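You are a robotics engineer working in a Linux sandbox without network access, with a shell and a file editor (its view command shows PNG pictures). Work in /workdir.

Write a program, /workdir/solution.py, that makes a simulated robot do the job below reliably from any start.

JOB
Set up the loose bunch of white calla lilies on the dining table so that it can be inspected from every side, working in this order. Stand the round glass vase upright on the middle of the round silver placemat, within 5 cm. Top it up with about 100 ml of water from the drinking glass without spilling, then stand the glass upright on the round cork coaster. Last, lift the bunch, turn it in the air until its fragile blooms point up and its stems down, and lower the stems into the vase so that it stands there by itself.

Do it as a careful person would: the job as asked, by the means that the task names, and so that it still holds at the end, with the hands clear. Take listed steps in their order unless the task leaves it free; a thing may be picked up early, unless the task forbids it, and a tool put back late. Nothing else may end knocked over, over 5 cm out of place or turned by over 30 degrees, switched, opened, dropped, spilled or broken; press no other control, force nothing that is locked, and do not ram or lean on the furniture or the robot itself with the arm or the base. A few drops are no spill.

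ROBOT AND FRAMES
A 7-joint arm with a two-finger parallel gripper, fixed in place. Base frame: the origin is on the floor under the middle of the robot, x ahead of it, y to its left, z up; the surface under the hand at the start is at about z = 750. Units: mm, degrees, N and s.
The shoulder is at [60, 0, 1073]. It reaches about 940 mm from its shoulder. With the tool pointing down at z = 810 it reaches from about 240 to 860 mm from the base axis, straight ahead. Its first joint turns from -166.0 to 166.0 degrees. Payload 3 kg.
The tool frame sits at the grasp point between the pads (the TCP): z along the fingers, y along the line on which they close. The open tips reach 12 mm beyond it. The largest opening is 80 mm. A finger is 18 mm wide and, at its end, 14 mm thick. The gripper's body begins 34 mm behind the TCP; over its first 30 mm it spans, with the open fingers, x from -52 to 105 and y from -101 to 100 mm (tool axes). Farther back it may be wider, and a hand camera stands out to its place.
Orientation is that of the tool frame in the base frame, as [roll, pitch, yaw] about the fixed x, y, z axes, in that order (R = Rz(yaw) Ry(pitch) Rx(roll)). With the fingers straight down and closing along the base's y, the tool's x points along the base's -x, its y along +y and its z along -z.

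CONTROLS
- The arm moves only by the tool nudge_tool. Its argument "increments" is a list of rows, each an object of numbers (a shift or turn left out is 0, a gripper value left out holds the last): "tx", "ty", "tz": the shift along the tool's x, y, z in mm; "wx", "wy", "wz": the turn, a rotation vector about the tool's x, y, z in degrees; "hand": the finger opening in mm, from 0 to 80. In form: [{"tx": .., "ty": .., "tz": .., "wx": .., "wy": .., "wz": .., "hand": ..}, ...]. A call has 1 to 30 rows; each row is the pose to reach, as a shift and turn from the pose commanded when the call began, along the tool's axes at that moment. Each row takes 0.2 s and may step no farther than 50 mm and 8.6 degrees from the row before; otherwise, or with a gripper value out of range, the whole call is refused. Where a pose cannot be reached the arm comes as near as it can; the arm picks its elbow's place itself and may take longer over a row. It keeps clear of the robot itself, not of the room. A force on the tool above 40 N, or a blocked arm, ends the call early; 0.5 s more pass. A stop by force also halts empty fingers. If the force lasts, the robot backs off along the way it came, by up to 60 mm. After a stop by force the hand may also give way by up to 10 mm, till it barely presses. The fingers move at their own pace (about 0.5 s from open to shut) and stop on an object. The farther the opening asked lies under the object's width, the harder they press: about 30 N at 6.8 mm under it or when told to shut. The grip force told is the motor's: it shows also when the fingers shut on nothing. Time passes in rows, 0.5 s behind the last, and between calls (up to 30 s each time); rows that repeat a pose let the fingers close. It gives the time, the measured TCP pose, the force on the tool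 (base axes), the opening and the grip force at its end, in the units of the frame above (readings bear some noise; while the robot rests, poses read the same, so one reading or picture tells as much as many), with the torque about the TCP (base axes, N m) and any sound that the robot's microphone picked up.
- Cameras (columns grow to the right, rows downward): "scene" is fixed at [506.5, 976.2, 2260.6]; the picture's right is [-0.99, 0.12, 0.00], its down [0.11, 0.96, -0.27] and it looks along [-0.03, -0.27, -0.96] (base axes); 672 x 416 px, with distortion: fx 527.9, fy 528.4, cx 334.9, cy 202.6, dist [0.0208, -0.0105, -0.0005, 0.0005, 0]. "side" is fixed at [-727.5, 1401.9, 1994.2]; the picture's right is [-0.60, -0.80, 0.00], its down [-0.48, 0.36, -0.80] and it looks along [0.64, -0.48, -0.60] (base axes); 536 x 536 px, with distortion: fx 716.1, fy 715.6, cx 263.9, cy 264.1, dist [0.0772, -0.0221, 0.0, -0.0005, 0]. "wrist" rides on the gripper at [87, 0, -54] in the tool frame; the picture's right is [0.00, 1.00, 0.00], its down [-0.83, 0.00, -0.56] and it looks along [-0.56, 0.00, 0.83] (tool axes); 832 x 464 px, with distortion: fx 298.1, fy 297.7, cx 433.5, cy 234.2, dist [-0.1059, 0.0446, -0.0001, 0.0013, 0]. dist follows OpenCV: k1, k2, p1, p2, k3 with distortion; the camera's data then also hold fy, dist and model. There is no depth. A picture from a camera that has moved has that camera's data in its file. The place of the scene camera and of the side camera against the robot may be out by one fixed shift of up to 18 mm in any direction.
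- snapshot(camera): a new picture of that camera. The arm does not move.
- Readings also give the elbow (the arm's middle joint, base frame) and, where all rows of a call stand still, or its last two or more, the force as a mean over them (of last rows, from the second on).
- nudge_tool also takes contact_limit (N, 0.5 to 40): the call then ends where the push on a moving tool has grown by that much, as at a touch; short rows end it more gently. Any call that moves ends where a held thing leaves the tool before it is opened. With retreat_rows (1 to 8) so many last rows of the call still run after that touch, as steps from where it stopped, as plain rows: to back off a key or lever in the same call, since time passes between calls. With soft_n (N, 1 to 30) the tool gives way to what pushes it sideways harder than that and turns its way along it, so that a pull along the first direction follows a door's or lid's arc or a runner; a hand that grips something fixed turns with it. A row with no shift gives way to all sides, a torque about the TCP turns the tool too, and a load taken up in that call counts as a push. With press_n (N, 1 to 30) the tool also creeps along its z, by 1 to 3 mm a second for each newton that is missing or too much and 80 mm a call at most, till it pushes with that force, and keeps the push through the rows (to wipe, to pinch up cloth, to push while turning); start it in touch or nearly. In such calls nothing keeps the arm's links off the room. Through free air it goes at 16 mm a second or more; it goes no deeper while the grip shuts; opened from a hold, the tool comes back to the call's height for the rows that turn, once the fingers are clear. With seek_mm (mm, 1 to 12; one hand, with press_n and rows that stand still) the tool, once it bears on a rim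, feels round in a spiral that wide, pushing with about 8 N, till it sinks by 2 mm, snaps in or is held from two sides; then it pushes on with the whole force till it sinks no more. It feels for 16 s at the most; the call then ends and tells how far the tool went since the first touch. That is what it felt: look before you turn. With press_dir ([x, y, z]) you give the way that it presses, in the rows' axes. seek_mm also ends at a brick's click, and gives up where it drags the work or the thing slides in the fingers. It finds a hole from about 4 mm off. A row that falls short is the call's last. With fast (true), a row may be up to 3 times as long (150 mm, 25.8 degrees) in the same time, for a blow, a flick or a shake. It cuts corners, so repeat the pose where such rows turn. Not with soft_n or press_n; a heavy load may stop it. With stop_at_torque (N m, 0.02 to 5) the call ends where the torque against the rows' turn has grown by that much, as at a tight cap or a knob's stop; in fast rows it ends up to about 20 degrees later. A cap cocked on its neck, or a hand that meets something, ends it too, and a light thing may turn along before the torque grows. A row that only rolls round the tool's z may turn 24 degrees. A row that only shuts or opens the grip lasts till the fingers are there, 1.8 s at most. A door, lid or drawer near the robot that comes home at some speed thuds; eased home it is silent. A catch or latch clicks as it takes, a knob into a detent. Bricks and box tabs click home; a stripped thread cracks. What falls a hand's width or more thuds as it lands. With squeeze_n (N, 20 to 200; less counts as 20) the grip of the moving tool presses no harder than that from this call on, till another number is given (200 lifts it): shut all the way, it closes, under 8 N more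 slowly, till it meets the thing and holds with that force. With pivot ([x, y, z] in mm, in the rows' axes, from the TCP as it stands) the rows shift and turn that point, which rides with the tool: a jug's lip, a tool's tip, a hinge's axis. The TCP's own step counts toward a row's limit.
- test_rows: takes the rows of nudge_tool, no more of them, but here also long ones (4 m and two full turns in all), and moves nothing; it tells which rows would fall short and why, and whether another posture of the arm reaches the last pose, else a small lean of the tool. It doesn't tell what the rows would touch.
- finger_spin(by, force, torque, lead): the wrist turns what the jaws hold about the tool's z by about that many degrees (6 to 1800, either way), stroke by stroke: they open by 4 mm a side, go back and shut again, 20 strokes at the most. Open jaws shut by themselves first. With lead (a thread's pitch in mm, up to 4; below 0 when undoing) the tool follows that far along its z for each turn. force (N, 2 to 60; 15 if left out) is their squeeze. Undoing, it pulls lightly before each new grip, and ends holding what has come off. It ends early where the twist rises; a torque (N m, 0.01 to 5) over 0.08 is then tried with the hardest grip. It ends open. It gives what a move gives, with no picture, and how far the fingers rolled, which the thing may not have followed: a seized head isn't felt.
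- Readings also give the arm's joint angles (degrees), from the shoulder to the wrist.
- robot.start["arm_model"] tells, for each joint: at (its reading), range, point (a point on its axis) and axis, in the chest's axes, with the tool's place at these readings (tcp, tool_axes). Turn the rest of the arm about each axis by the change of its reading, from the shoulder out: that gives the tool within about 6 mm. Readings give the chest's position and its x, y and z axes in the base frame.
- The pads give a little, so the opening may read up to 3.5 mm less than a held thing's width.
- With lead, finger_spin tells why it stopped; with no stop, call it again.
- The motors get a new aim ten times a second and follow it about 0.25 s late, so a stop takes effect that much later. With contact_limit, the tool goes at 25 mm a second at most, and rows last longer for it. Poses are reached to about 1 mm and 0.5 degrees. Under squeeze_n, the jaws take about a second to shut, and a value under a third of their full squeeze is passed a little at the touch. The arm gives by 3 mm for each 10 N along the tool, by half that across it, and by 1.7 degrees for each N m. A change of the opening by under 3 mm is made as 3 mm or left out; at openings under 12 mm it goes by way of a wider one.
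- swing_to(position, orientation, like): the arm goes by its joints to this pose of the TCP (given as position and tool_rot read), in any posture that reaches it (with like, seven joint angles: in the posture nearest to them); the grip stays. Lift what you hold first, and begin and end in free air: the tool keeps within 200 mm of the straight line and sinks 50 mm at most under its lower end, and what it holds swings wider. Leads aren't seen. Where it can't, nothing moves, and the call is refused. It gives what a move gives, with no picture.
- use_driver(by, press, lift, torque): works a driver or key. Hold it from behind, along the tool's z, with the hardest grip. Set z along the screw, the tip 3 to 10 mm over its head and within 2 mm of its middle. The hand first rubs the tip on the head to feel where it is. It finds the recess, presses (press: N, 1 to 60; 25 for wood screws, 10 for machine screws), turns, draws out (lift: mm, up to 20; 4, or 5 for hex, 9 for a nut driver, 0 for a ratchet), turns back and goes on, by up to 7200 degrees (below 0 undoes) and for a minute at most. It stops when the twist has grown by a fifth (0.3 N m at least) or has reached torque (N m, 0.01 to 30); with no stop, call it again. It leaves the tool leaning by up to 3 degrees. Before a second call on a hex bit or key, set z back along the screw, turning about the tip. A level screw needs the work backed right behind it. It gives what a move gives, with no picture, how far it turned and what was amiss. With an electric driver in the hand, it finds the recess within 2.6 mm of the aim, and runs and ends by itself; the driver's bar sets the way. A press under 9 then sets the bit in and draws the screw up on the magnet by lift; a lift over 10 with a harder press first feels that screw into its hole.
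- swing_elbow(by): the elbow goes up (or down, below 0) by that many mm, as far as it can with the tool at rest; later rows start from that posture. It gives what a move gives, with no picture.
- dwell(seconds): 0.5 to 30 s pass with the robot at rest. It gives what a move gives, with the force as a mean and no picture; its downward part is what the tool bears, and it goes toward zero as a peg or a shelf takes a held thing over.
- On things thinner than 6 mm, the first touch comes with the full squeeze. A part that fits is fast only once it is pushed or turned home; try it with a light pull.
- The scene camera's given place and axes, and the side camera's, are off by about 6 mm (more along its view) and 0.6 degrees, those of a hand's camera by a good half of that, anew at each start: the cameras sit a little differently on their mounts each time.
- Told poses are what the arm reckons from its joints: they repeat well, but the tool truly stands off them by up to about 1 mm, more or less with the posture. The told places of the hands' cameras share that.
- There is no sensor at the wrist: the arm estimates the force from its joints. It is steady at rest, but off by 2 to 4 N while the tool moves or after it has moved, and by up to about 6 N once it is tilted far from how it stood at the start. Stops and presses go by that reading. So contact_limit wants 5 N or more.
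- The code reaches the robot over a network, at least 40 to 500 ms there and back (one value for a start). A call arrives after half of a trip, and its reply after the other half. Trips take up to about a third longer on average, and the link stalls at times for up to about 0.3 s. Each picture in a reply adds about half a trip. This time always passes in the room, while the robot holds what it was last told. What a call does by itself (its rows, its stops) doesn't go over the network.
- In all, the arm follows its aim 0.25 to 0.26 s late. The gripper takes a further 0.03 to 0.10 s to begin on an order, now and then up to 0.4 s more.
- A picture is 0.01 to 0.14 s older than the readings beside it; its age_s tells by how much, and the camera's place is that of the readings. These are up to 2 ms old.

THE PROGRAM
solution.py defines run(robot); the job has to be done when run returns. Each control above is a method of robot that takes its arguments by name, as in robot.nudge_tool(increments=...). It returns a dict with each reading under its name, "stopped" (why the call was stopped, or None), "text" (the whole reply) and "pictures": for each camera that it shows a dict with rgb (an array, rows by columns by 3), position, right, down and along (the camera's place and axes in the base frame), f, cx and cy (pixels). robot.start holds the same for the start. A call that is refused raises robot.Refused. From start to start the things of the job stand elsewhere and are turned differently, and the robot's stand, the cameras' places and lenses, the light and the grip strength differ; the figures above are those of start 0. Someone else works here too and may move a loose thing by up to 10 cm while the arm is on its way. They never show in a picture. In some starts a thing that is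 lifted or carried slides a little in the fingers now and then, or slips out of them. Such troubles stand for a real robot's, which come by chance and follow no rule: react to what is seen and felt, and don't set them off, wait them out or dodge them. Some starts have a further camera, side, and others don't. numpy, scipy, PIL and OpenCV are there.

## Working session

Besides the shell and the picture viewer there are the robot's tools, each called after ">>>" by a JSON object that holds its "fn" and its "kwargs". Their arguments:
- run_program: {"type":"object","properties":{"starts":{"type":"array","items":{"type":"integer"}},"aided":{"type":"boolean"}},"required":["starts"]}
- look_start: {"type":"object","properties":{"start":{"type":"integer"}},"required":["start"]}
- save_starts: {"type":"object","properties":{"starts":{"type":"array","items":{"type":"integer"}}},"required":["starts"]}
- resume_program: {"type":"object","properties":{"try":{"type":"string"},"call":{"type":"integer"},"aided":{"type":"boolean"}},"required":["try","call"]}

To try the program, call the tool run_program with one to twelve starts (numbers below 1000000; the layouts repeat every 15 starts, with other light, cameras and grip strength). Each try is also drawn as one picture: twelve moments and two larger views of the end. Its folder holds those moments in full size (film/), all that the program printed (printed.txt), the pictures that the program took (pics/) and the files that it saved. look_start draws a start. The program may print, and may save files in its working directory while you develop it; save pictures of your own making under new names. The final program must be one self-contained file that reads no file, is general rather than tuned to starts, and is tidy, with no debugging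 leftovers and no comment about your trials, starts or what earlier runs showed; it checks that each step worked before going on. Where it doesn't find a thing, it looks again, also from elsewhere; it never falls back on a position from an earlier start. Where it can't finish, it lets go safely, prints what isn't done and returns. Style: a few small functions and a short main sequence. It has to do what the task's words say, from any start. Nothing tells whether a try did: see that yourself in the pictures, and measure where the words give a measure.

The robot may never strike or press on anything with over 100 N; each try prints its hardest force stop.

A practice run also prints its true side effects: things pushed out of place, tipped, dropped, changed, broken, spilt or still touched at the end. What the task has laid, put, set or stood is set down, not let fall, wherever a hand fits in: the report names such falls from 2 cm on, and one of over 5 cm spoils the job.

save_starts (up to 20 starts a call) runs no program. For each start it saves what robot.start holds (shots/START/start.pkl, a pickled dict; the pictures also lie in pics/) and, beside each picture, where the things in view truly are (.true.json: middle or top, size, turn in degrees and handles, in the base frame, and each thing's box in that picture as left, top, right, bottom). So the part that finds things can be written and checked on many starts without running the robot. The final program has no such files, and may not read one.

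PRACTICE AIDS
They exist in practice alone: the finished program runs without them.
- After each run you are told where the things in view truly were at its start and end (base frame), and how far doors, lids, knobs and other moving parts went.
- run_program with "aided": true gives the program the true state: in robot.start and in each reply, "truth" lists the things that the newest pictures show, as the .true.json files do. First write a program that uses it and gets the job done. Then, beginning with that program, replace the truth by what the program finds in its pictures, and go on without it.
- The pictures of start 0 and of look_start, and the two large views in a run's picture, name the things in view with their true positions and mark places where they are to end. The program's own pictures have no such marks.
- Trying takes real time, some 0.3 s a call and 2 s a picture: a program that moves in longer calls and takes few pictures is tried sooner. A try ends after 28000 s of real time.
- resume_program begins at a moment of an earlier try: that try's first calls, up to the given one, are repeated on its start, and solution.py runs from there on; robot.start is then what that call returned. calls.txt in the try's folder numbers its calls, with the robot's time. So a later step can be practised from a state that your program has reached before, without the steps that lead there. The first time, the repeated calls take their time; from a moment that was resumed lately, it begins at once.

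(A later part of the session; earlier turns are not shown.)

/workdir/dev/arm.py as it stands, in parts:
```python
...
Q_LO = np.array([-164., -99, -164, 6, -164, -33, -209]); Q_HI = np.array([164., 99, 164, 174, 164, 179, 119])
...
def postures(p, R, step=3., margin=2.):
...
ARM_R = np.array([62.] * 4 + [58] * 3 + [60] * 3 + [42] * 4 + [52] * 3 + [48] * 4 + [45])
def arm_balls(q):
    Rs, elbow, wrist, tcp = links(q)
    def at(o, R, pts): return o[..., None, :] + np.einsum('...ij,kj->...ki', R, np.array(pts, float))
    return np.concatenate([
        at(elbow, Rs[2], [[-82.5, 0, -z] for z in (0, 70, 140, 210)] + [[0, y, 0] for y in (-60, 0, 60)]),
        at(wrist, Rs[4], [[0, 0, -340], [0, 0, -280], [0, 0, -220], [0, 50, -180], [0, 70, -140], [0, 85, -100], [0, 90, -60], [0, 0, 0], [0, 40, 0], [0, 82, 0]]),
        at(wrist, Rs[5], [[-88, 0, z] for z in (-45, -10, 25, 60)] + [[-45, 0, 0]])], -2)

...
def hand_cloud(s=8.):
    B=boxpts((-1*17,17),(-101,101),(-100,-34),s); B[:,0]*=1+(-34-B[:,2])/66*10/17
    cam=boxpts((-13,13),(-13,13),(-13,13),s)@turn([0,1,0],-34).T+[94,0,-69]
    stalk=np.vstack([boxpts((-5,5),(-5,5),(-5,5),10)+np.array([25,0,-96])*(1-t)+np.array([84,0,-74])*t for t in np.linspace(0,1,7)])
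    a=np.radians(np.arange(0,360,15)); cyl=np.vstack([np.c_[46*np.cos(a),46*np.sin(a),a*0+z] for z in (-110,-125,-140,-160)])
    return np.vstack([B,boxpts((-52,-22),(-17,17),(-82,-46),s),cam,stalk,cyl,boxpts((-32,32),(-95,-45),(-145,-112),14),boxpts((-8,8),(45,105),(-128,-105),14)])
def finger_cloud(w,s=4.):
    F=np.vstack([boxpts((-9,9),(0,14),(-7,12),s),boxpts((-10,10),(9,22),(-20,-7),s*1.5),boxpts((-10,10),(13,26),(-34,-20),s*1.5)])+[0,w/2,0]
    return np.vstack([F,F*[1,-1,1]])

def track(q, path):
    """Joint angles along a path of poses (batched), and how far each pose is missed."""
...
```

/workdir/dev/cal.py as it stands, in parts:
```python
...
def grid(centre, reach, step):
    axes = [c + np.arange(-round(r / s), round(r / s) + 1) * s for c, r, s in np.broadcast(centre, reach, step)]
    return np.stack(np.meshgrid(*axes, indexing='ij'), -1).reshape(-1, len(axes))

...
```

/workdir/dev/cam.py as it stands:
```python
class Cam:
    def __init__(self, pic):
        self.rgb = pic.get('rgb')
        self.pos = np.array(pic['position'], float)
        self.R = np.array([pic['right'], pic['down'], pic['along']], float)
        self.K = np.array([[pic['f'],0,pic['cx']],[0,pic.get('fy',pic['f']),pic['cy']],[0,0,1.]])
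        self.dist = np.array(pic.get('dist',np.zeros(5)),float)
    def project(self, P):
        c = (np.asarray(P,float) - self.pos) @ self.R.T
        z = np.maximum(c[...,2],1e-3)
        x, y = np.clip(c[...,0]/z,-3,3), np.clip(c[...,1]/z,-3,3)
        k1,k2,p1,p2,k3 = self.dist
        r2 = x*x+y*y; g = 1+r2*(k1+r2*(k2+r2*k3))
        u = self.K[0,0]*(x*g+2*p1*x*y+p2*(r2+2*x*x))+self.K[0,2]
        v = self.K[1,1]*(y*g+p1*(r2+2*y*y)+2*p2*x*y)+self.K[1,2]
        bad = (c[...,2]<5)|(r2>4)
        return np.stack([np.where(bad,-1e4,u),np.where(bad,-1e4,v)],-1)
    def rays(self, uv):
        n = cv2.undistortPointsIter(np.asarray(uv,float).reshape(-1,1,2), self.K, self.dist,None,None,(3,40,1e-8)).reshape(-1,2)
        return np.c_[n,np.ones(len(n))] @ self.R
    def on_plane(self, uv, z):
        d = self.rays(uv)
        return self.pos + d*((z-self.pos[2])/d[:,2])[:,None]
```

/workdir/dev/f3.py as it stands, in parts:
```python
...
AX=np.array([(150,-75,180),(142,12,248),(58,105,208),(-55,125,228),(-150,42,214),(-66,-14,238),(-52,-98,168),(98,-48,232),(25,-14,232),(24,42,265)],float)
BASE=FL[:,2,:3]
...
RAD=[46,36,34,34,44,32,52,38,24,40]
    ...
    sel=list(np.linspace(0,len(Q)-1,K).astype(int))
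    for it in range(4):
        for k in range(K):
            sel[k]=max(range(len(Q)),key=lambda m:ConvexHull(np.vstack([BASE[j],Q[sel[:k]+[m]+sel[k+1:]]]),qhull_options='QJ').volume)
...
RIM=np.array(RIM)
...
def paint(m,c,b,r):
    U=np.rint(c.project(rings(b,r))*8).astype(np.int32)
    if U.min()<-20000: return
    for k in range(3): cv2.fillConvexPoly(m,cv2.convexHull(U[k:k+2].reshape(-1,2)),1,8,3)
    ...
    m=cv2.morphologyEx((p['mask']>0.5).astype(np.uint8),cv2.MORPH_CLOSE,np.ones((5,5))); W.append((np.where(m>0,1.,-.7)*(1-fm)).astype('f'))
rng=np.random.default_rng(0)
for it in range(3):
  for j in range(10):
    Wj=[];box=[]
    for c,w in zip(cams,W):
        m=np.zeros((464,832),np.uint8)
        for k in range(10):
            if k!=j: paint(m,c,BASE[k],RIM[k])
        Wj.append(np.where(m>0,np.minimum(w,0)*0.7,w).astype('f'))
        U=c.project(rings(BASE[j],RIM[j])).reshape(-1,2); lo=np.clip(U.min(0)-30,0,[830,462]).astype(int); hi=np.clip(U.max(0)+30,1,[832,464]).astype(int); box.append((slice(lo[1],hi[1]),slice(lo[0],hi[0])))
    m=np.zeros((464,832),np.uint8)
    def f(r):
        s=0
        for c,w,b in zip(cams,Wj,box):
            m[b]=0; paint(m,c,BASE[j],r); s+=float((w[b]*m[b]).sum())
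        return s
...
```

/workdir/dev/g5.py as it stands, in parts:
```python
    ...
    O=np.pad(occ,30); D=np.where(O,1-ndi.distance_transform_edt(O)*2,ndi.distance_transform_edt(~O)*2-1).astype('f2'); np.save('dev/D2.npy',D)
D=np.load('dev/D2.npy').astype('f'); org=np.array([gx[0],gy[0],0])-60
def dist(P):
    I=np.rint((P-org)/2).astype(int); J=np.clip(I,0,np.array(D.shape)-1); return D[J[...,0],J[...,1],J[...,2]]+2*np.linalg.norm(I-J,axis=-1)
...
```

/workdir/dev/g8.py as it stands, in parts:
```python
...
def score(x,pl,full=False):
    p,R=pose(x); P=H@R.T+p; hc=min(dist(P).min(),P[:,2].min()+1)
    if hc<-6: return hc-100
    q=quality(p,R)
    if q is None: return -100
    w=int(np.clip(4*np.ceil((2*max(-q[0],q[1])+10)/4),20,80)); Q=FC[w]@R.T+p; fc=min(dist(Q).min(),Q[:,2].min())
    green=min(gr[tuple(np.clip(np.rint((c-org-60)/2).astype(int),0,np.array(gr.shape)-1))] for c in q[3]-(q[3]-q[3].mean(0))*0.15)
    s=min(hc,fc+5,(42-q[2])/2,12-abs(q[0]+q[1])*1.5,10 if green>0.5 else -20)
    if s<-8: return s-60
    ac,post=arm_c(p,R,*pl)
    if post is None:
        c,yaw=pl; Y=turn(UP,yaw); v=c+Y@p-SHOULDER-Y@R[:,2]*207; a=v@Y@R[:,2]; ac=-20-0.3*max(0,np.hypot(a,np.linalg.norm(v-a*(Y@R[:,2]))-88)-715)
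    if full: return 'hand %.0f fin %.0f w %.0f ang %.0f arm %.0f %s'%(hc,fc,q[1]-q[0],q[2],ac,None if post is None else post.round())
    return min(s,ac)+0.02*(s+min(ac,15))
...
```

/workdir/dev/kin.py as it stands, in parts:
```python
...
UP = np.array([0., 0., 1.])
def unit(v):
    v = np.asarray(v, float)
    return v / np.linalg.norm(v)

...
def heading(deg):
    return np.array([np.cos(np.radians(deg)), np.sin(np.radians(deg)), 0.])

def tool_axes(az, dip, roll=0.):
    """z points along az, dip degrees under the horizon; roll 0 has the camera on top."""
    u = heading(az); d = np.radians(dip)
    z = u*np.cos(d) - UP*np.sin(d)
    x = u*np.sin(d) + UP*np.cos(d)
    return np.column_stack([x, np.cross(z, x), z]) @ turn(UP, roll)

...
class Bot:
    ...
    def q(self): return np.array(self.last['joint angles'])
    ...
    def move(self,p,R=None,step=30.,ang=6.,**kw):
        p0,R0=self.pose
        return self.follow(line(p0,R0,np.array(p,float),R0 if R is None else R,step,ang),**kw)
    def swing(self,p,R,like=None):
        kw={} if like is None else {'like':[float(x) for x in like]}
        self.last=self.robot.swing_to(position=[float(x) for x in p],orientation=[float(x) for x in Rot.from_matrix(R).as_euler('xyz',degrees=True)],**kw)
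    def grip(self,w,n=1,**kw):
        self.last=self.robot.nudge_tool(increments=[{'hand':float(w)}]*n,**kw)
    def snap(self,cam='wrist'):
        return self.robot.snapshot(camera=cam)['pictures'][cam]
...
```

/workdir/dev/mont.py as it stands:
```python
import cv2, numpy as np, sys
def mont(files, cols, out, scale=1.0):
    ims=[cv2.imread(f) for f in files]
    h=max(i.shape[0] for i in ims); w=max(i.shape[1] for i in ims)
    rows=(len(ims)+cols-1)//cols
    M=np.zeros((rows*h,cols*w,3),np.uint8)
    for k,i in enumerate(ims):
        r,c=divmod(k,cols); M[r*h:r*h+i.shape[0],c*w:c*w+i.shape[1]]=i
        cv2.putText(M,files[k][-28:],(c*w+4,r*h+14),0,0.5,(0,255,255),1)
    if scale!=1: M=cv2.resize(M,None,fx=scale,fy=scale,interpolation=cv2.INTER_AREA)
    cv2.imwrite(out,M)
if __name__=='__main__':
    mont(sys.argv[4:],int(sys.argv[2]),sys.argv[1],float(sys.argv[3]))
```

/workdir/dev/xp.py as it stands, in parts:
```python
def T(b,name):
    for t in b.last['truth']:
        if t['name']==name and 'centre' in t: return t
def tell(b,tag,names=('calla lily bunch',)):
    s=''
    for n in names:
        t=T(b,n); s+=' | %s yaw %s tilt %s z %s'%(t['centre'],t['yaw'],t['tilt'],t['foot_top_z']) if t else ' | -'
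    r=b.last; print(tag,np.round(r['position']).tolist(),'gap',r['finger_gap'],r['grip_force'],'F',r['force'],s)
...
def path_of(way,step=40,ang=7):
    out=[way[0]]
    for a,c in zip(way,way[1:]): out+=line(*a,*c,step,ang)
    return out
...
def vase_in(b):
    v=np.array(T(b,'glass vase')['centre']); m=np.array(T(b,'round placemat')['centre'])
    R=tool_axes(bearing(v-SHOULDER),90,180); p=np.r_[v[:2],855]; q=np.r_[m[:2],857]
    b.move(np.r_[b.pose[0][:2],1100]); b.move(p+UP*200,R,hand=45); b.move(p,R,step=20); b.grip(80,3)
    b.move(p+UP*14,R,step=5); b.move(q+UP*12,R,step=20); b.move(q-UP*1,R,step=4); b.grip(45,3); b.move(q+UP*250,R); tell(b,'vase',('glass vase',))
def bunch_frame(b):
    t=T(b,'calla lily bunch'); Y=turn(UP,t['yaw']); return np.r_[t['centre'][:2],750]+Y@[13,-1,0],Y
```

View /workdir/dev/m.png

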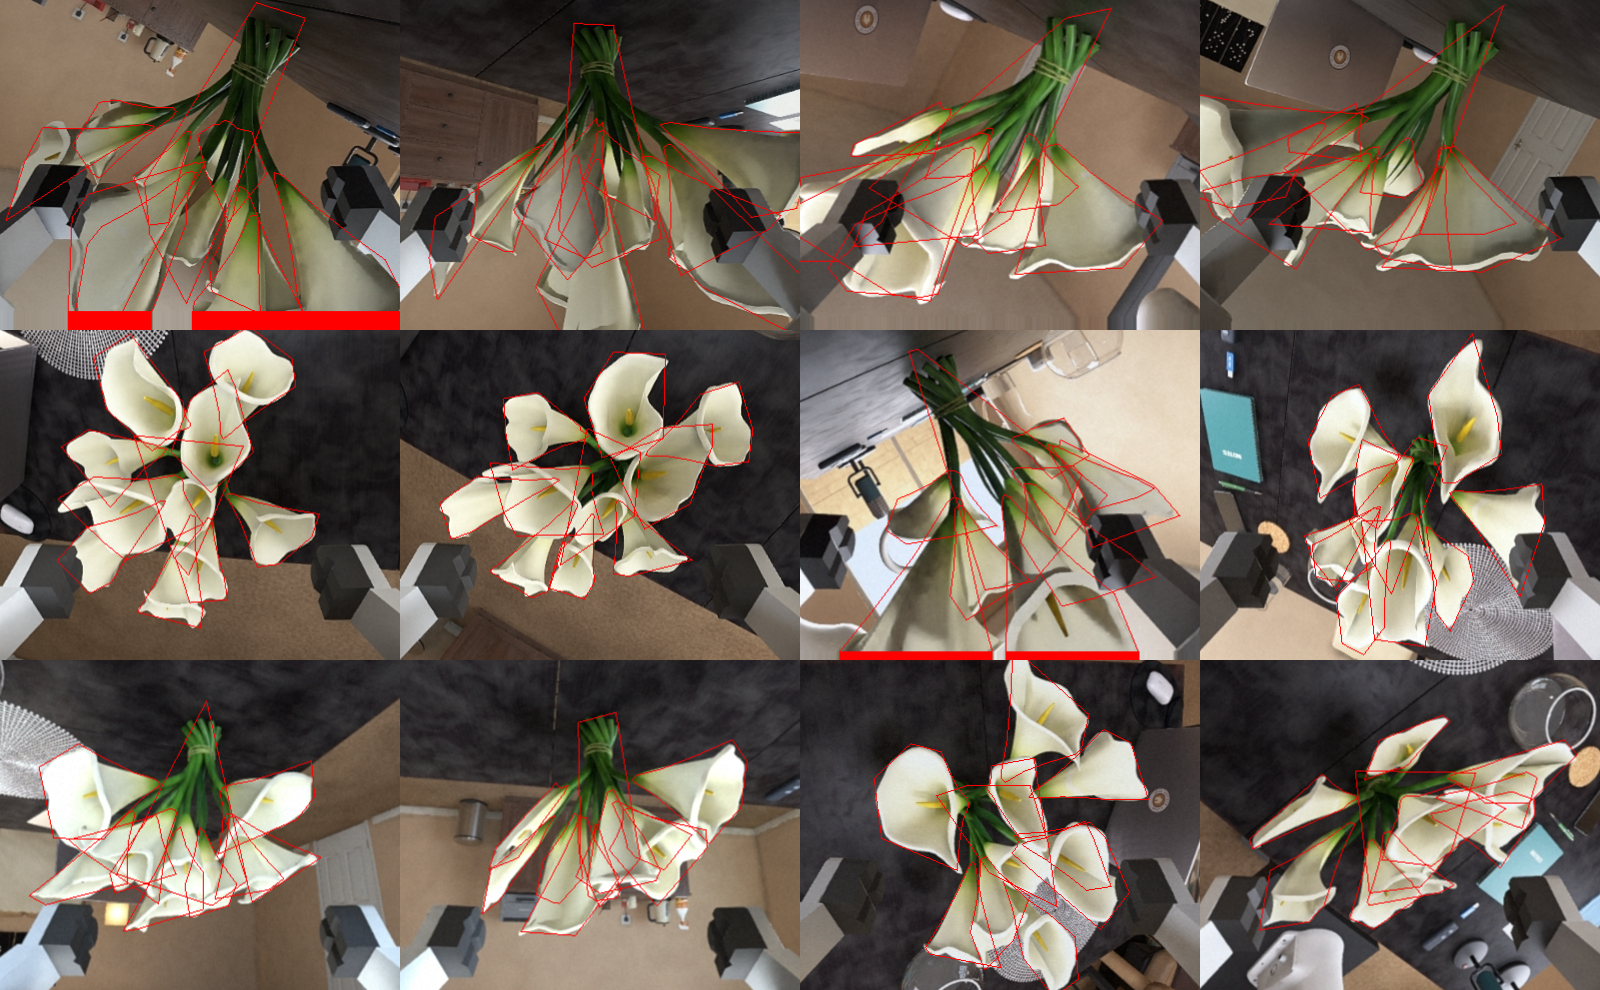

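```bash
cd /workdir; python3 - <<'E'
s=open('dev/f3.py').read()
s=s.replace("""            if k!=j: paint(m,c,BASE[k],RIM[k])
""","""            if k!=j: paint(m,c,BASE[k],RIM[k])
        m[c.low]=1
""").replace("rng=np.random.default_rng(0)\n","""rng=np.random.default_rng(0)
LOW=np.argwhere((D<1))*2.+org; LOW=LOW[(LOW[:,2]<118)|((LOW[:,2]<165)&(np.hypot(LOW[:,0],LOW[:,1])<55))]
for c in cams:
    m=np.zeros((464,832),np.uint8); U=np.clip(np.rint(c.project(LOW)).astype(int),0,[831,463]); m[U[:,1],U[:,0]]=1; c.low=cv2.dilate(m,np.ones((3,3)))>0
""").replace("t=f(r)\n","t=f(r)\n        if (r[k%K]-BASE[j])@unit(AX[j]-BASE[j])<0.6*np.linalg.norm(AX[j]-BASE[j]) or np.linalg.norm(r[k%K]-AX[j])>RAD[j]*2.1: continue\n").replace("for it in range(3):\n  for j","for it in range(4):\n  for j")
open('dev/f3.py','w').write(s)
E
time python3 dev/f3.py
```

```text
0
1
2
3
[13, -6, 62, 35, -15, 106, 70, -32, 127, 179, -42, 211, 134, -123, 184, 127, -87, 221, 159, -118, 141, 196, -75, 153, 105, -60, 178]
[13, 2, 62, 42, 2, 110, 95, 5, 159, 134, 45, 258, 91, 10, 251, 136, -27, 252, 125, -20, 219, 198, 0, 269, 182, 37, 278]
[10, 10, 62, 29, 26, 106, 56, 54, 144, 41, 100, 243, 6, 101, 205, 110, 100, 223, 99, 122, 252, 97, 104, 189, 40, 126, 210]
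[-3, 14, 62, -14, 39, 112, -24, 66, 152, -54, 121, 264, -19, 141, 231, -33, 149, 284, -55, 119, 185, -118, 133, 222, -100, 137, 266]
[-15, 8, 62, -34, 20, 105, -53, 29, 134, -105, 43, 260, -103, 55, 265, -144, 85, 245, -138, 67, 170, -222, 23, 189, -161, 1, 211]
[-13, -3, 62, -33, 0, 108, -47, -3, 149, -42, -40, 251, -8, -5, 270, -41, 11, 227, -101, -6, 250, -101, 1, 249, -98, -44, 241]
[-4, -12, 62, -19, -17, 100, -26, -28, 118, 7, -85, 228, -84, -64, 181, -121, -82, 155, -107, -119, 129, -67, -150, 143, -20, -145, 166]
[8, -10, 62, 25, -16, 108, 46, -27, 160, 93, 14, 228, 102, -13, 235, 63, -49, 277, 80, -82, 238, 148, -74, 226, 166, -57, 218]
[3, -4, 62, 7, -8, 110, 22, -20, 165, -15, -9, 262, 1, -35, 230, 38, -43, 220, 57, -8, 249, 57, -14, 227, 34, 24, 247]
[3, 6, 62, 16, 15, 110, 25, 29, 168, 1, -23, 234, 90, 38, 308, 60, 73, 257, 61, 91, 305, -7, 71, 265, -25, 57, 275]
real	1m26.196s
user	1m26.705s
sys	0m0.916s
```

View /workdir/dev/m.png

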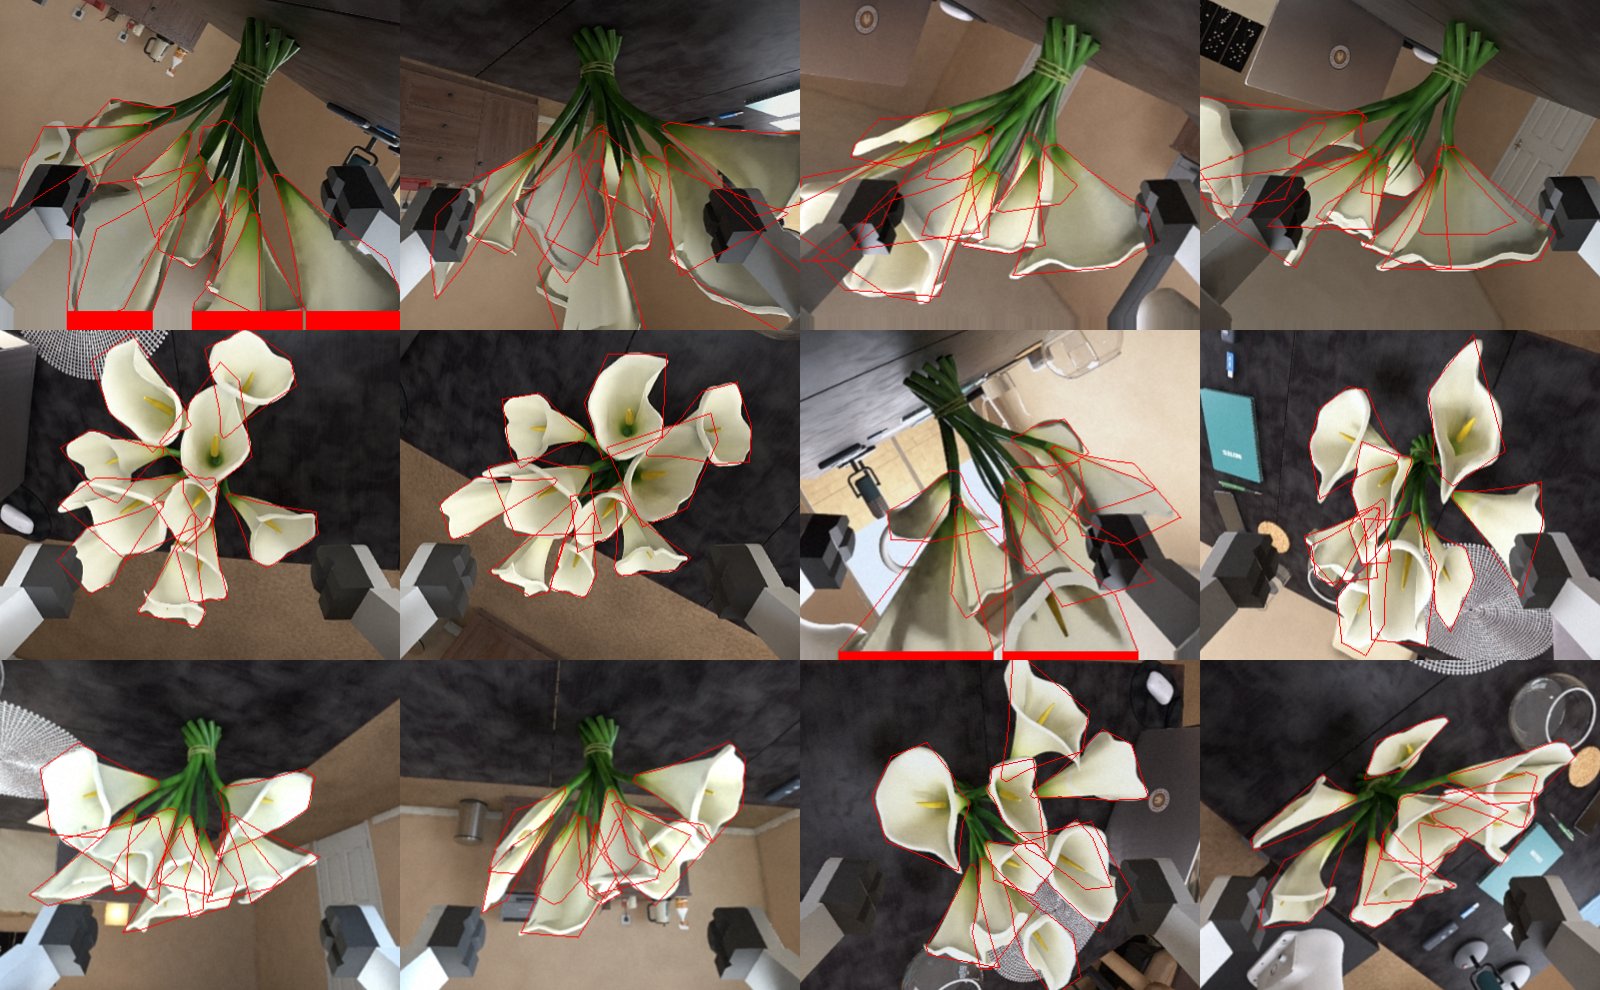

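```bash
cd /workdir; cat > dev/bunch.py <<'E'
# The bunch in its own frame (origin under the tied stems). Per flower: three points of the stem, six of the bloom's rim.
FLOWERS = np.array([
    [13, -6, 62, 35, -15, 106, 70, -32, 127, 179, -42, 211, 127, -87, 221, 134, -123, 184, 159, -118, 141, 196, -75, 153, 165, -42, 172],
    [13, 2, 62, 42, 2, 110, 95, 5, 159, 134, 45, 258, 91, 10, 251, 136, -27, 252, 125, -20, 219, 198, 0, 269, 182, 37, 278],
    [10, 10, 62, 29, 26, 106, 56, 54, 144, 41, 100, 243, 6, 101, 205, 40, 126, 210, 97, 104, 189, 110, 100, 223, 99, 122, 252],
    [-3, 14, 62, -14, 39, 112, -24, 66, 152, -54, 121, 264, -33, 149, 284, -19, 141, 231, -55, 119, 185, -118, 133, 222, -100, 137, 266],
    [-15, 8, 62, -34, 20, 105, -53, 29, 134, -105, 43, 260, -103, 55, 265, -144, 85, 245, -138, 67, 170, -222, 23, 189, -161, 1, 211],
    [-13, -3, 62, -33, 0, 108, -47, -3, 149, -42, -40, 251, -8, -5, 270, -41, 11, 227, -75, 8, 240, -101, 1, 249, -98, -44, 241],
    [-4, -12, 62, -19, -17, 100, -26, -28, 118, 7, -85, 228, -84, -64, 181, -121, -82, 155, -107, -119, 129, -67, -150, 143, -20, -145, 166],
    [8, -10, 62, 25, -16, 108, 46, -27, 160, 93, 14, 228, 70, -15, 250, 63, -49, 277, 80, -82, 238, 148, -74, 226, 166, -57, 218],
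    [3, -4, 62, 7, -8, 110, 22, -20, 165, -15, -9, 262, 1, -35, 230, 38, -43, 220, 57, -14, 227, 57, -8, 249, 34, 24, 247],
    [3, 6, 62, 16, 15, 110, 25, 29, 168, 1, -23, 234, 90, 38, 308, 61, 91, 305, 60, 73, 257, -7, 71, 265, -25, 57, 275],
], float).reshape(10, 9, 3)

def between(a, b, n):
    return a + np.linspace(0, 1, n).reshape((n,) + (1,) * np.ndim(a)) * (b - a)

def stem_points(n):
    low, mid, top = FLOWERS[:, 0], FLOWERS[:, 1], FLOWERS[:, 2]
    foot = low * [-1.6, -1.6, 0.1]
    return np.concatenate([between(foot, low * [0.7, 0.7, 0.8], n), between(low, mid, n), between(mid, top, n)]).reshape(-1, 3)

def bloom_points(along, across, n):
    base, rim = FLOWERS[:, 2:3], FLOWERS[:, 3:]
    middle = rim.mean(1, keepdims=True)
    rim = between(rim, np.roll(rim, 1, 1), n + 1)[:-1]
    return np.array([base + t * (middle - base) + s * (0.1 + 0.9 * t ** 1.25) * (rim - middle) for t in along for s in across]).reshape(-1, 3)
E
cat > dev/f4.py <<'E'
__name__='x'
exec(open('dev/g5.py').read()); exec(open('dev/bunch.py').read())
O=np.zeros(D.shape,bool)
B=bloom_points(np.linspace(0,1,70),np.linspace(0,1,25),40); I=np.rint((B-org)/2).astype(int); O[tuple(I.T)]=1
O=ndi.binary_closing(O)
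Ss=np.zeros(D.shape,bool); I=np.rint((stem_points(40)-org)/2).astype(int); Ss[tuple(I.T)]=1; ds=ndi.distance_transform_edt(~Ss)*2
X,Y,Z=np.meshgrid(*[np.arange(n)*2+o for n,o in zip(D.shape,org)],indexing='ij',sparse=True)
O|=((ds<6.5)&(Z>60))|((D<0)&((Z<112)|((np.hypot(X,Y)<35)&(Z<170))))
D3=np.where(O,1-ndi.distance_transform_edt(O)*2,ndi.distance_transform_edt(~O)*2-1).astype('f2'); np.save('dev/D3.npy',D3)
E
python3 dev/f4.py; sed -i "s#D=np.load('dev/D2.npy').astype('f')#D=np.load('dev/D3.npy' if os.path.exists('dev/D3.npy') else 'dev/D2.npy').astype('f')#" dev/g5.py
python3 - <<'E'
s=open('/workdir/dev/g8.py').read()
s=s.replace("    if s<-8: return s-60\n","    if s<-8: return s-60\n    u=heading(x[0]); PQ=np.vstack([P,Q]); ap=min(dist(P+u*k).min() for k in (10,20,35,50,70,90,115,140)); s=min(s,ap)\n").replace("'hand %.0f fin","'ap %.0f '%ap+'hand %.0f fin")
s=s.replace("green=min(gr[tuple(np.clip(np.rint((c-org-60)/2).astype(int),0,np.array(gr.shape)-1))] for c in q[3]-(q[3]-q[3].mean(0))*0.15)","green=float(np.linalg.norm(q[3][:,None]-SP,axis=-1).min(1).max()<9 or q[3][:,2].max()<112)")
s=s.replace("Ds=ndi","exec(open('dev/bunch.py').read()); SP=stem_points(20)\nDs=ndi")
open('/workdir/dev/g8.py','w').write(s)
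E
export OMP_NUM_THREADS=1; (python3 dev/g8.py 1,6 0 > /tmp/a.txt &  python3 dev/g8.py 0,2 1 > /tmp/b.txt; wait); cat /tmp/a.txt /tmp/b.txt
```

```text
2559
start 1
  9.7 [23, 16, 1, 68, 57, 140] ap 11 hand 9 fin 5 w 14 ang 23 arm 27 [30. 96. 79. 56. -9. 27. 94.]
  9.4 [23, 14, -1, 67, 58, 140] ap 11 hand 10 fin 5 w 14 ang 24 arm 30 [30. 94. 76. 55.  2. 28. 85.]
  9.3 [12, 2, 12, 29, 4, 77] ap 10 hand 9 fin 4 w 46 ang 24 arm 24 [ 70.  83.  -8.  40. 131.  47.  58.]
  9.1 [17, 1, 9, 30, 4, 76] ap 11 hand 10 fin 4 w 46 ang 25 arm 30 [54. 95. 49. 28. 66. 37. 61.]
  7.6 [16, -16, -17, 61, -15, 125] ap 9 hand 7 fin 2 w 48 ang 27 arm 9 [ 82.  76. -29.  64. 161.  79.  25.]
  6.9 [16, 4, -169, 68, 56, 136] ap 11 hand 6 fin 5 w 14 ang 27 arm 14 [-103.  -73.  148.   58.  139.   64. -113.]
  6.8 [10, -19, 31, 65, 56, 137] ap 8 hand 6 fin 4 w 14 ang 18 arm 7 [40. 86. 46. 49. 99. 52. 55.]
  5.8 [-55, -5, 0, 33, -15, 96] ap 7 hand 6 fin 1 w 48 ang 31 arm 8 [  62.   86.   38.   47. -158.   67.  -53.]
  5.4 [5, -4, 15, 24, 2, 83] ap 6 hand 5 fin 2 w 52 ang 31 arm 17 [ 59.  85.  24.  38. 120.  39.  43.]
  5.4 [35, 19, -71, 84, 17, 144] ap 7 hand 5 fin 3 w 15 ang 30 arm 37 [ 26.  96.  81.  60. -18.  38.  25.]
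start 6
  10.4 [23, 8, 3, 30, 7, 77] ap 10 hand 11 fin 5 w 48 ang 22 arm 13 [37. 82. 50. 60. 65. 33. 49.]
  10.1 [21, 5, 4, 29, 6, 80] ap 10 hand 10 fin 5 w 46 ang 23 arm 21 [35. 83. 53. 61. 68. 32. 46.]
  9.4 [16, -3, 8, 31, 6, 78] ap 11 hand 9 fin 4 w 48 ang 24 arm 19 [-95. -77. 144.  67. 156.  73.  55.]
  9.3 [16, -14, -17, 71, -11, 121] ap 11 hand 9 fin 4 w 50 ang 24 arm 13 [27. 76. 49. 78. 98. 51. -2.]
  9.1 [42, 10, -19, 54, 54, 125] ap 9 hand 10 fin 5 w 14 ang 25 arm 31 [-108.  -95.  110.   35.  155.   91.   55.]
  8.6 [17, 3, 5, 14, 6, 67] ap 9 hand 8 fin 3 w 48 ang 25 arm 27 [40. 87. 52. 54. 74. 32. 43.]
  8.5 [25, 1, -3, 16, 10, 60] ap 10 hand 8 fin 3 w 44 ang 25 arm 15 [37. 97. 65. 47. 44. 37. 49.]
  8.5 [-71, 6, 5, 7, -14, 69] ap 19 hand 12 fin 5 w 50 ang 26 arm 10 [ 93.  91. -40.  34. -58.  52. -56.]
  8.4 [-73, 18, 3, 7, -23, 61] ap 14 hand 10 fin 5 w 39 ang 26 arm 8 [100.  94. -59.  38. -18.  45. -74.]
  8.0 [-67, -2, 1, 6, -10, 74] ap 22 hand 15 fin 3 w 56 ang 27 arm 8 [ 86.  87. -14.  37. -96.  60. -50.]
2538
start 0
  9.8 [18, -15, 150, 75, -11, 127] ap 14 hand 9 fin 5 w 51 ang 21 arm 15 [  73.   68.  -24.   75.  148.   87. -170.]
  9.4 [23, -1, 1, 28, 8, 81] ap 9 hand 9 fin 4 w 46 ang 24 arm 17 [-144.  -96. -117.   43.   46.   42.   55.]
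  9.3 [13, -13, -15, 71, -12, 120] ap 9 hand 9 fin 5 w 50 ang 24 arm 17 [ 63.  64.  -7.  77. 139.  77.  16.]
  9.3 [18, -2, 4, 14, 6, 64] ap 11 hand 9 fin 4 w 48 ang 22 arm 9 [-112.  -91.  156.   33.  139.   62.   58.]
  8.9 [15, 1, 11, 30, 5, 77] ap 13 hand 12 fin 3 w 46 ang 25 arm 32 [-139.  -82. -141.   52.   86.   40.   49.]
  8.8 [18, -2, 6, 13, 6, 67] ap 12 hand 9 fin 3 w 48 ang 25 arm 9 [ 73.  91. -38.  37. 153.  65.  61.]
  8.1 [-70, 5, 6, 9, -16, 82] ap 13 hand 9 fin 3 w 62 ang 27 arm 9 [ 91.  97. -59.  30. -39.  46. -59.]
  8.0 [15, -10, 156, 75, -8, 125] ap 11 hand 8 fin 3 w 51 ang 24 arm 34 [  81.   68.  -32.   79.  154.   84. -161.]
  7.8 [-65, -8, -2, 11, -11, 90] ap 13 hand 8 fin 2 w 72 ang 27 arm 8 [  74.   86.    8.   37. -127.   66.  -50.]
  7.6 [15, -8, 10, 31, 2, 94] ap 7 hand 7 fin 3 w 60 ang 27 arm 10 [ 70.  77. -19.  57. 144.  71.  52.]
start 2
  10.1 [44, 4, -24, 54, 56, 126] ap 15 hand 14 fin 5 w 14 ang 22 arm 16 [-147.  -86. -124.   52.   37.   57.   40.]
  10.1 [45, 9, -22, 43, 44, 111] ap 10 hand 11 fin 5 w 15 ang 21 arm 35 [37. 86. 53. 47. 34. 57. 46.]
  9.4 [44, 8, -23, 59, 60, 132] ap 9 hand 9 fin 4 w 14 ang 23 arm 31 [33. 81. 51. 55. 39. 57. 43.]
  9.2 [18, -16, 148, 73, -10, 127] ap 16 hand 9 fin 5 w 51 ang 24 arm 10 [  91.   65.  -33.   90.  161.   92. -173.]
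  8.9 [34, 12, -10, 49, 44, 115] ap 10 hand 11 fin 3 w 14 ang 25 arm 23 [23. 93. 73. 70.  8. 31. 67.]
  8.6 [12, -3, 10, 29, 4, 76] ap 9 hand 8 fin 3 w 45 ang 26 arm 14 [ 74.  66. -10.  74. 145.  64.  40.]
  8.3 [31, 12, -7, 59, 54, 130] ap 8 hand 8 fin 5 w 14 ang 26 arm 28 [23. 83. 66. 75. 27. 28. 61.]
  8.2 [19, 7, 7, 27, 4, 80] ap 10 hand 10 fin 3 w 48 ang 26 arm 24 [37. 79. 53. 68. 82. 26. 37.]
  8.2 [-73, 0, 1, 10, -14, 91] ap 14 hand 8 fin 3 w 72 ang 26 arm 18 [  78.   84.   21.   41. -121.   79.  -56.]
  8.0 [19, -1, 4, 11, 5, 73] ap 12 hand 8 fin 3 w 57 ang 27 arm 20 [ 69.  71.  -4.  63. 131.  61.  40.]
```

```bash
cd /workdir; cat > dev/plan.py <<'E'
from scipy import ndimage
import warnings; warnings.simplefilter('ignore')
TABLE=750.
class Field:
    """Distance to a cloud of points, looked up in a grid."""
    def __init__(self, points, cell):
        self.cell, self.low = cell, points.min(0) - 80
        index = np.rint((points - self.low) / cell).astype(int)
        free = np.ones(index.max(0) + int(80 / cell), bool); free[tuple(index.T)] = False
        self.grid = ndimage.distance_transform_edt(free).astype(np.float32) * cell
    def __call__(self, P):
        index = np.rint((P - self.low) / self.cell).astype(int)
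        near = np.clip(index, 0, np.array(self.grid.shape) - 1)
        return self.grid[near[..., 0], near[..., 1], near[..., 2]] + self.cell * np.abs(index - near).max(-1)
BLOOMS=Field(bloom_points(np.linspace(0,1,45),np.linspace(0,1,12),25),3.); STEMS=Field(stem_points(25),3.)
def bunch_d(P,c,Y):
    P=(P-c)@Y; return np.minimum(BLOOMS(P)-1,STEMS(P)-7)
def ball_d(P,c,r): return np.linalg.norm(P-c,axis=-1)-r
HAND=hand_cloud(12)
def hand_clear(path,obst,w=80):
    H=np.vstack([HAND,finger_cloud(w,8)]); P=np.array([H@R.T+p for p,R in path]); return np.minimum(obst(P),P[...,2]-TABLE).min(1)
def arm_score(Q0,path,obst):
    Q,E=track(Q0,path); B=arm_balls(Q); d=(np.minimum(B[...,2]-TABLE,obst(B))-ARM_R).min((1,2)); lim=np.minimum(Q-Q_LO,Q_HI-Q).min((1,2))
    return np.minimum(d,np.minimum(lim*4,60))-1000*(E.max(1)>2),Q
def mv(b,*a,**k):
    if not b.move(*a,**k): raise RuntimeError('stopped')
def go_in(b,way,obst,extra=None,w=80):
    """way: from the goal outward."""
    Q0=postures(*way[0],step=2); path=path_of(way,25,5)
    s,Q=arm_score(Q0,path,obst)
    if extra is not None: s=np.minimum(s,extra(Q0))
    print('hand',hand_clear(path,obst,w).round().tolist())
    for k in np.argsort(-(np.minimum(s,40)-0.03*np.abs(Q[:,-1]-b.q).max(1)))[:12]:
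        if s[k]<3: break
        try: b.swing(*way[-1],Q[k,-1])
        except b.robot.Refused as e: print('refused',Q[k,-1].round()); continue
        s2,Q2=arm_score(b.q[None],path[::-1],obst)
        print('posture',Q[k,0].round(),'score',s[k].round(),s2.round(),'dq',np.abs(b.q-Q[k,-1]).max().round(1))
        if s2[0]<2: continue
        for w in way[-2:0:-1]: mv(b,*w,step=25)
        return
    raise RuntimeError('no way %s'%s.max())
def grip_pose(x,c,Y): return c+Y@np.array(x[3:6],float),Y@tool_axes(x[0]+180,x[1],x[2])
E
cat > dev/build.sh <<'E'
cd /workdir; cat dev/kin.py dev/arm.py dev/cam.py dev/cal.py dev/xp.py dev/bunch.py dev/plan.py "$@" > solution.py
E
cat > dev/e12.py <<'E'
def run(robot):
    b=Bot(robot); vase_in(b); b.grip(40,2); b.snap('wrist'); b.grip(0,2); b.snap('wrist'); b.grip(80,2); b.snap('wrist'); b.grip(26,2)
E
sh dev/build.sh dev/e12.py
```

```text
(no output)
```

>>> {"fn": "run_program", "kwargs": {"starts": [1], "aided": true}}

```text
start 1: the program ran to its end; ended at 30 s after 16 calls; force stops 0; side effects: none; picture: runs/014_start1/film.png
truly, at the start (base frame, mm): glass vase middle [260.0, 550.0, 805.0], turned -90.0 degrees; round placemat middle [566.0, 534.0, 751.0], turned -90.0 degrees; drinking glass middle [262.0, 411.0, 805.0], turned 7.0 degrees; cork coaster middle [93.0, 424.0, 753.0], turned 134.0 degrees; calla lily bunch middle [349.0, 892.0, 903.0], turned -90.0 degrees; glass vase top [260.0, 550.0, 757.0], turned -90.0 degrees
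truly, at the end (base frame, mm): glass vase middle [565.0, 535.0, 806.0], turned -90.0 degrees; round placemat middle [566.0, 534.0, 751.0], turned -90.0 degrees; drinking glass middle [262.0, 411.0, 805.0], turned 7.0 degrees; cork coaster middle [93.0, 424.0, 753.0], turned 134.0 degrees; calla lily bunch middle [349.0, 892.0, 903.0], turned -90.0 degrees; glass vase top [565.0, 535.0, 759.0], turned -90.0 degrees; escape key middle [756.0, 664.0, 766.0], slid to -0.0 (shut 0.0, open 2.0); laptop lid middle [771.0, 805.0, 872.0], turned to 101.5 degrees (shut 0.0, open 105.0); grave key middle [771.0, 656.0, 766.0], slid to -0.0 (shut 0.0, open 2.0); dim key middle [766.0, 682.0, 765.0], slid to -0.0 (shut 0.0, open 2.0); tab key middle [790.0, 650.0, 766.0], slid to -0.0 (shut 0.0, open 2.0); 1 key middle [780.0, 672.0, 765.0], slid to -0.0 (shut 0.0, open 2.0); caps lock key middle [808.0, 643.0, 766.0], slid to -0.0 (shut 0.0, open 2.0); bright key middle [776.0, 699.0, 765.0], slid to -0.0 (shut 0.0, open 2.0); 2 key middle [790.0, 689.0, 765.0], slid to -0.0 (shut 0.0, open 2.0); Q key middle [802.0, 671.0, 765.0], slid to -0.0 (shut 0.0, open 2.0)
truly, parts that move: dial turns from 0 (shut) to 355 (open) degrees: 0 at the start, 0 to 0 on the way, 0 at the end; escape key slides from 0 (shut) to 2 (open) mm: -0 at the start, -0 to -0 on the way, -0 at the end; grave key slides from 0 (shut) to 2 (open) mm: -0 at the start, -0 to -0 on the way, -0 at the end; dim key slides from 0 (shut) to 2 (open) mm: -0 at the start, -0 to -0 on the way, -0 at the end; tab key slides from 0 (shut) to 2 (open) mm: -0 at the start, -0 to -0 on the way, -0 at the end; 1 key slides from 0 (shut) to 2 (open) mm: -0 at the start, -0 to -0 on the way, -0 at the end; caps lock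 key slides from 0 (shut) to 2 (open) mm: -0 at the start, -0 to -0 on the way, -0 at the end; bright key slides from 0 (shut) to 2 (open) mm: -0 at the start, -0 to -0 on the way, -0 at the end
vase [566.0, 534.0, 1106.0] gap 45.5 0.1 F [1.6, -2.6, -1.1]  | [565.0, 535.0, 806.0] yaw -90.0 tilt 0 z [752.0, 861.0]
```

```bash
cd /workdir; cat > dev/e13.py <<'E'
X=[23,15,0,67.5,57.5,140]; W=26
def run(robot):
    b=Bot(robot); b.last['truth']=robot.snapshot(camera='scene')['truth']
    c,Y=bunch_frame(b); m=np.array(T(b,'glass vase')['centre'])
    obst=lambda P:np.minimum(bunch_d(P,c,Y),ball_d(P,m,76))
    p,R=grip_pose(X,c,Y); u=Y@heading(X[0])
    way=[(p,R),(p+u*40,R),(p+u*150,R),(p+u*200+UP*40,R),(p+u*200+UP*250,R)]
    b.grip(W,2); go_in(b,way,obst,w=W)
    b.snap(); tell(b,'pre'); mv(b,p+u*15,R,step=8); b.snap(); tell(b,'15'); mv(b,p,R,step=4); tell(b,'at'); b.snap()
    b.grip(0,3); tell(b,'grip'); b.snap()
    mv(b,p+UP*15,R,step=3); tell(b,'lift'); b.snap()
    mv(b,p+UP*40,R,step=10); tell(b,'lift'); b.last=robot.dwell(seconds=15); tell(b,'dwell'); b.snap(); b.snap('side')
E
sh dev/build.sh dev/e13.py
```

```text
(no output)
```

>>> {"fn": "resume_program", "kwargs": {"try": "runs/014_start1", "call": 16, "aided": true}}

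```text
start 1: the program crashed; ended at 48 s after 16 calls; force stops 0; side effects: none; picture: runs/015_start1/film.png
truly, at the start (base frame, mm): glass vase middle [260.0, 550.0, 805.0], turned -90.0 degrees; round placemat middle [566.0, 534.0, 751.0], turned -90.0 degrees; drinking glass middle [262.0, 411.0, 805.0], turned 7.0 degrees; cork coaster middle [93.0, 424.0, 753.0], turned 134.0 degrees; calla lily bunch middle [349.0, 892.0, 903.0], turned -90.0 degrees; glass vase top [260.0, 550.0, 757.0], turned -90.0 degrees
truly, at the end (base frame, mm): glass vase middle [565.0, 535.0, 806.0], turned -90.0 degrees; round placemat middle [566.0, 534.0, 751.0], turned -90.0 degrees; drinking glass middle [262.0, 411.0, 805.0], turned 7.0 degrees; cork coaster middle [93.0, 424.0, 753.0], turned 134.0 degrees; calla lily bunch middle [253.0, 816.0, 889.0], turned -55.0 degrees; glass vase top [565.0, 535.0, 759.0], turned -90.0 degrees; laptop lid middle [771.0, 805.0, 872.0], turned to 101.5 degrees (shut 0.0, open 105.0); escape key middle [756.0, 664.0, 766.0], slid to -0.0 (shut 0.0, open 2.0); dim key middle [766.0, 682.0, 765.0], slid to -0.0 (shut 0.0, open 2.0); bright key middle [776.0, 699.0, 765.0], slid to -0.0 (shut 0.0, open 2.0); mute key middle [786.0, 716.0, 765.0], slid to -0.0 (shut 0.0, open 2.0); grave key middle [771.0, 656.0, 766.0], slid to -0.0 (shut 0.0, open 2.0); record key middle [795.0, 734.0, 765.0], slid to -0.0 (shut 0.0, open 2.0); 1 key middle [780.0, 672.0, 765.0], slid to -0.0 (shut 0.0, open 2.0); 2 key middle [790.0, 689.0, 765.0], slid to -0.0 (shut 0.0, open 2.0); live key middle [805.0, 751.0, 765.0], slid to -0.0 (shut 0.0, open 2.0)
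truly, parts that move: dial turns from 0 (shut) to 355 (open) degrees: 0 at the start, 0 to 0 on the way, 0 at the end; escape key slides from 0 (shut) to 2 (open) mm: -0 at the start, -0 to -0 on the way, -0 at the end; grave key slides from 0 (shut) to 2 (open) mm: -0 at the start, -0 to -0 on the way, -0 at the end; dim key slides from 0 (shut) to 2 (open) mm: -0 at the start, -0 to -0 on the way, -0 at the end; tab key slides from 0 (shut) to 2 (open) mm: -0 at the start, -0 to -0 on the way, -0 at the end; 1 key slides from 0 (shut) to 2 (open) mm: -0 at the start, -0 to -0 on the way, -0 at the end; caps lock key slides from 0 (shut) to 2 (open) mm: -0 at the start, -0 to -0 on the way, -0 at the end; bright key slides from 0 (shut) to 2 (open) mm: -0 at the start, -0 to -0 on the way, -0 at the end
hand [3.0, 9.0, 20.0, 34.0, 33.0, 22.0, 14.0, 8.0, 16.0, 18.0, 24.0, 47.0, 69.0, 91.0, 95.0, 96.0, 101.0, 111.0, 124.0, 140.0]
posture [46. 74. 31. 51. 66. 39. 65.] score 6.0 [6.] dq 0.8
pre [421.0, 775.0, 890.0] gap 26.3 0.1 F [-0.8, 0.4, -3.1]  | [349.0, 892.0, 903.0] yaw -90.0 tilt 0 z [747.0, 1058.0]
15 [411.0, 798.0, 890.0] gap 26.3 0.0 F [0.4, -0.7, -2.7]  | [349.0, 892.0, 903.0] yaw -90.0 tilt 0 z [747.0, 1058.0]
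at [406.0, 811.0, 890.0] gap 26.3 0.1 F [-0.6, -0.5, -2.7]  | [349.0, 892.0, 903.0] yaw -90.0 tilt 0 z [747.0, 1058.0]
grip [405.0, 811.0, 890.0] gap 13.3 25.2 F [-1.8, -1.6, -1.0]  | [342.0, 887.0, 904.0] yaw -87.0 tilt 3 z [735.0, 1074.0]
lift [405.0, 812.0, 904.0] gap 10.7 25.2 F [-0.8, 0.8, -6.5]  | [336.0, 884.0, 905.0] yaw -81.0 tilt 15 z [715.0, 1095.0]
STOPPED stopped in row 1: the held thing left the tool; the commanded pose is now the measured one
Traceback (most recent call last):
  File "solution.py", line 372, in run
    mv(b,p+UP*40,R,step=10); tell(b,'lift'); b.last=robot.dwell(seconds=15); tell(b,'dwell'); b.snap(); b.snap('side')
    ~~^^^^^^^^^^^^^^^^^^^^^
  File "solution.py", line 343, in mv
    if not b.move(*a,**k): raise RuntimeError('stopped')
                           ^^^^^^^^^^^^^^^^^^^^^^^^^^^^^
RuntimeError: stopped
```

```bash
cd /workdir; ls runs/015_start1/pics runs/015_start1/film; python3 dev/mont.py dev/m.png 2 0.9 $(ls runs/015_start1/pics/*wrist.png | tail -5) runs/015_start1/film/$(ls runs/015_start1/film | tail -1)
```

```text
runs/015_start1/film:
00_0s.png
01_7s.png
02_13s.png
03_13s.png
04_18s.png
05_23s.png
06_30s.png
07_30s.png
08_37s.png
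09_37s.png
10_43s.png
11_48s.png

runs/015_start1/pics:
023_scene.json
023_scene.png
030_wrist.json
030_wrist.png
032_wrist.json
032_wrist.png
035_wrist.json
035_wrist.png
037_wrist.json
037_wrist.png
039_wrist.json
039_wrist.png
```

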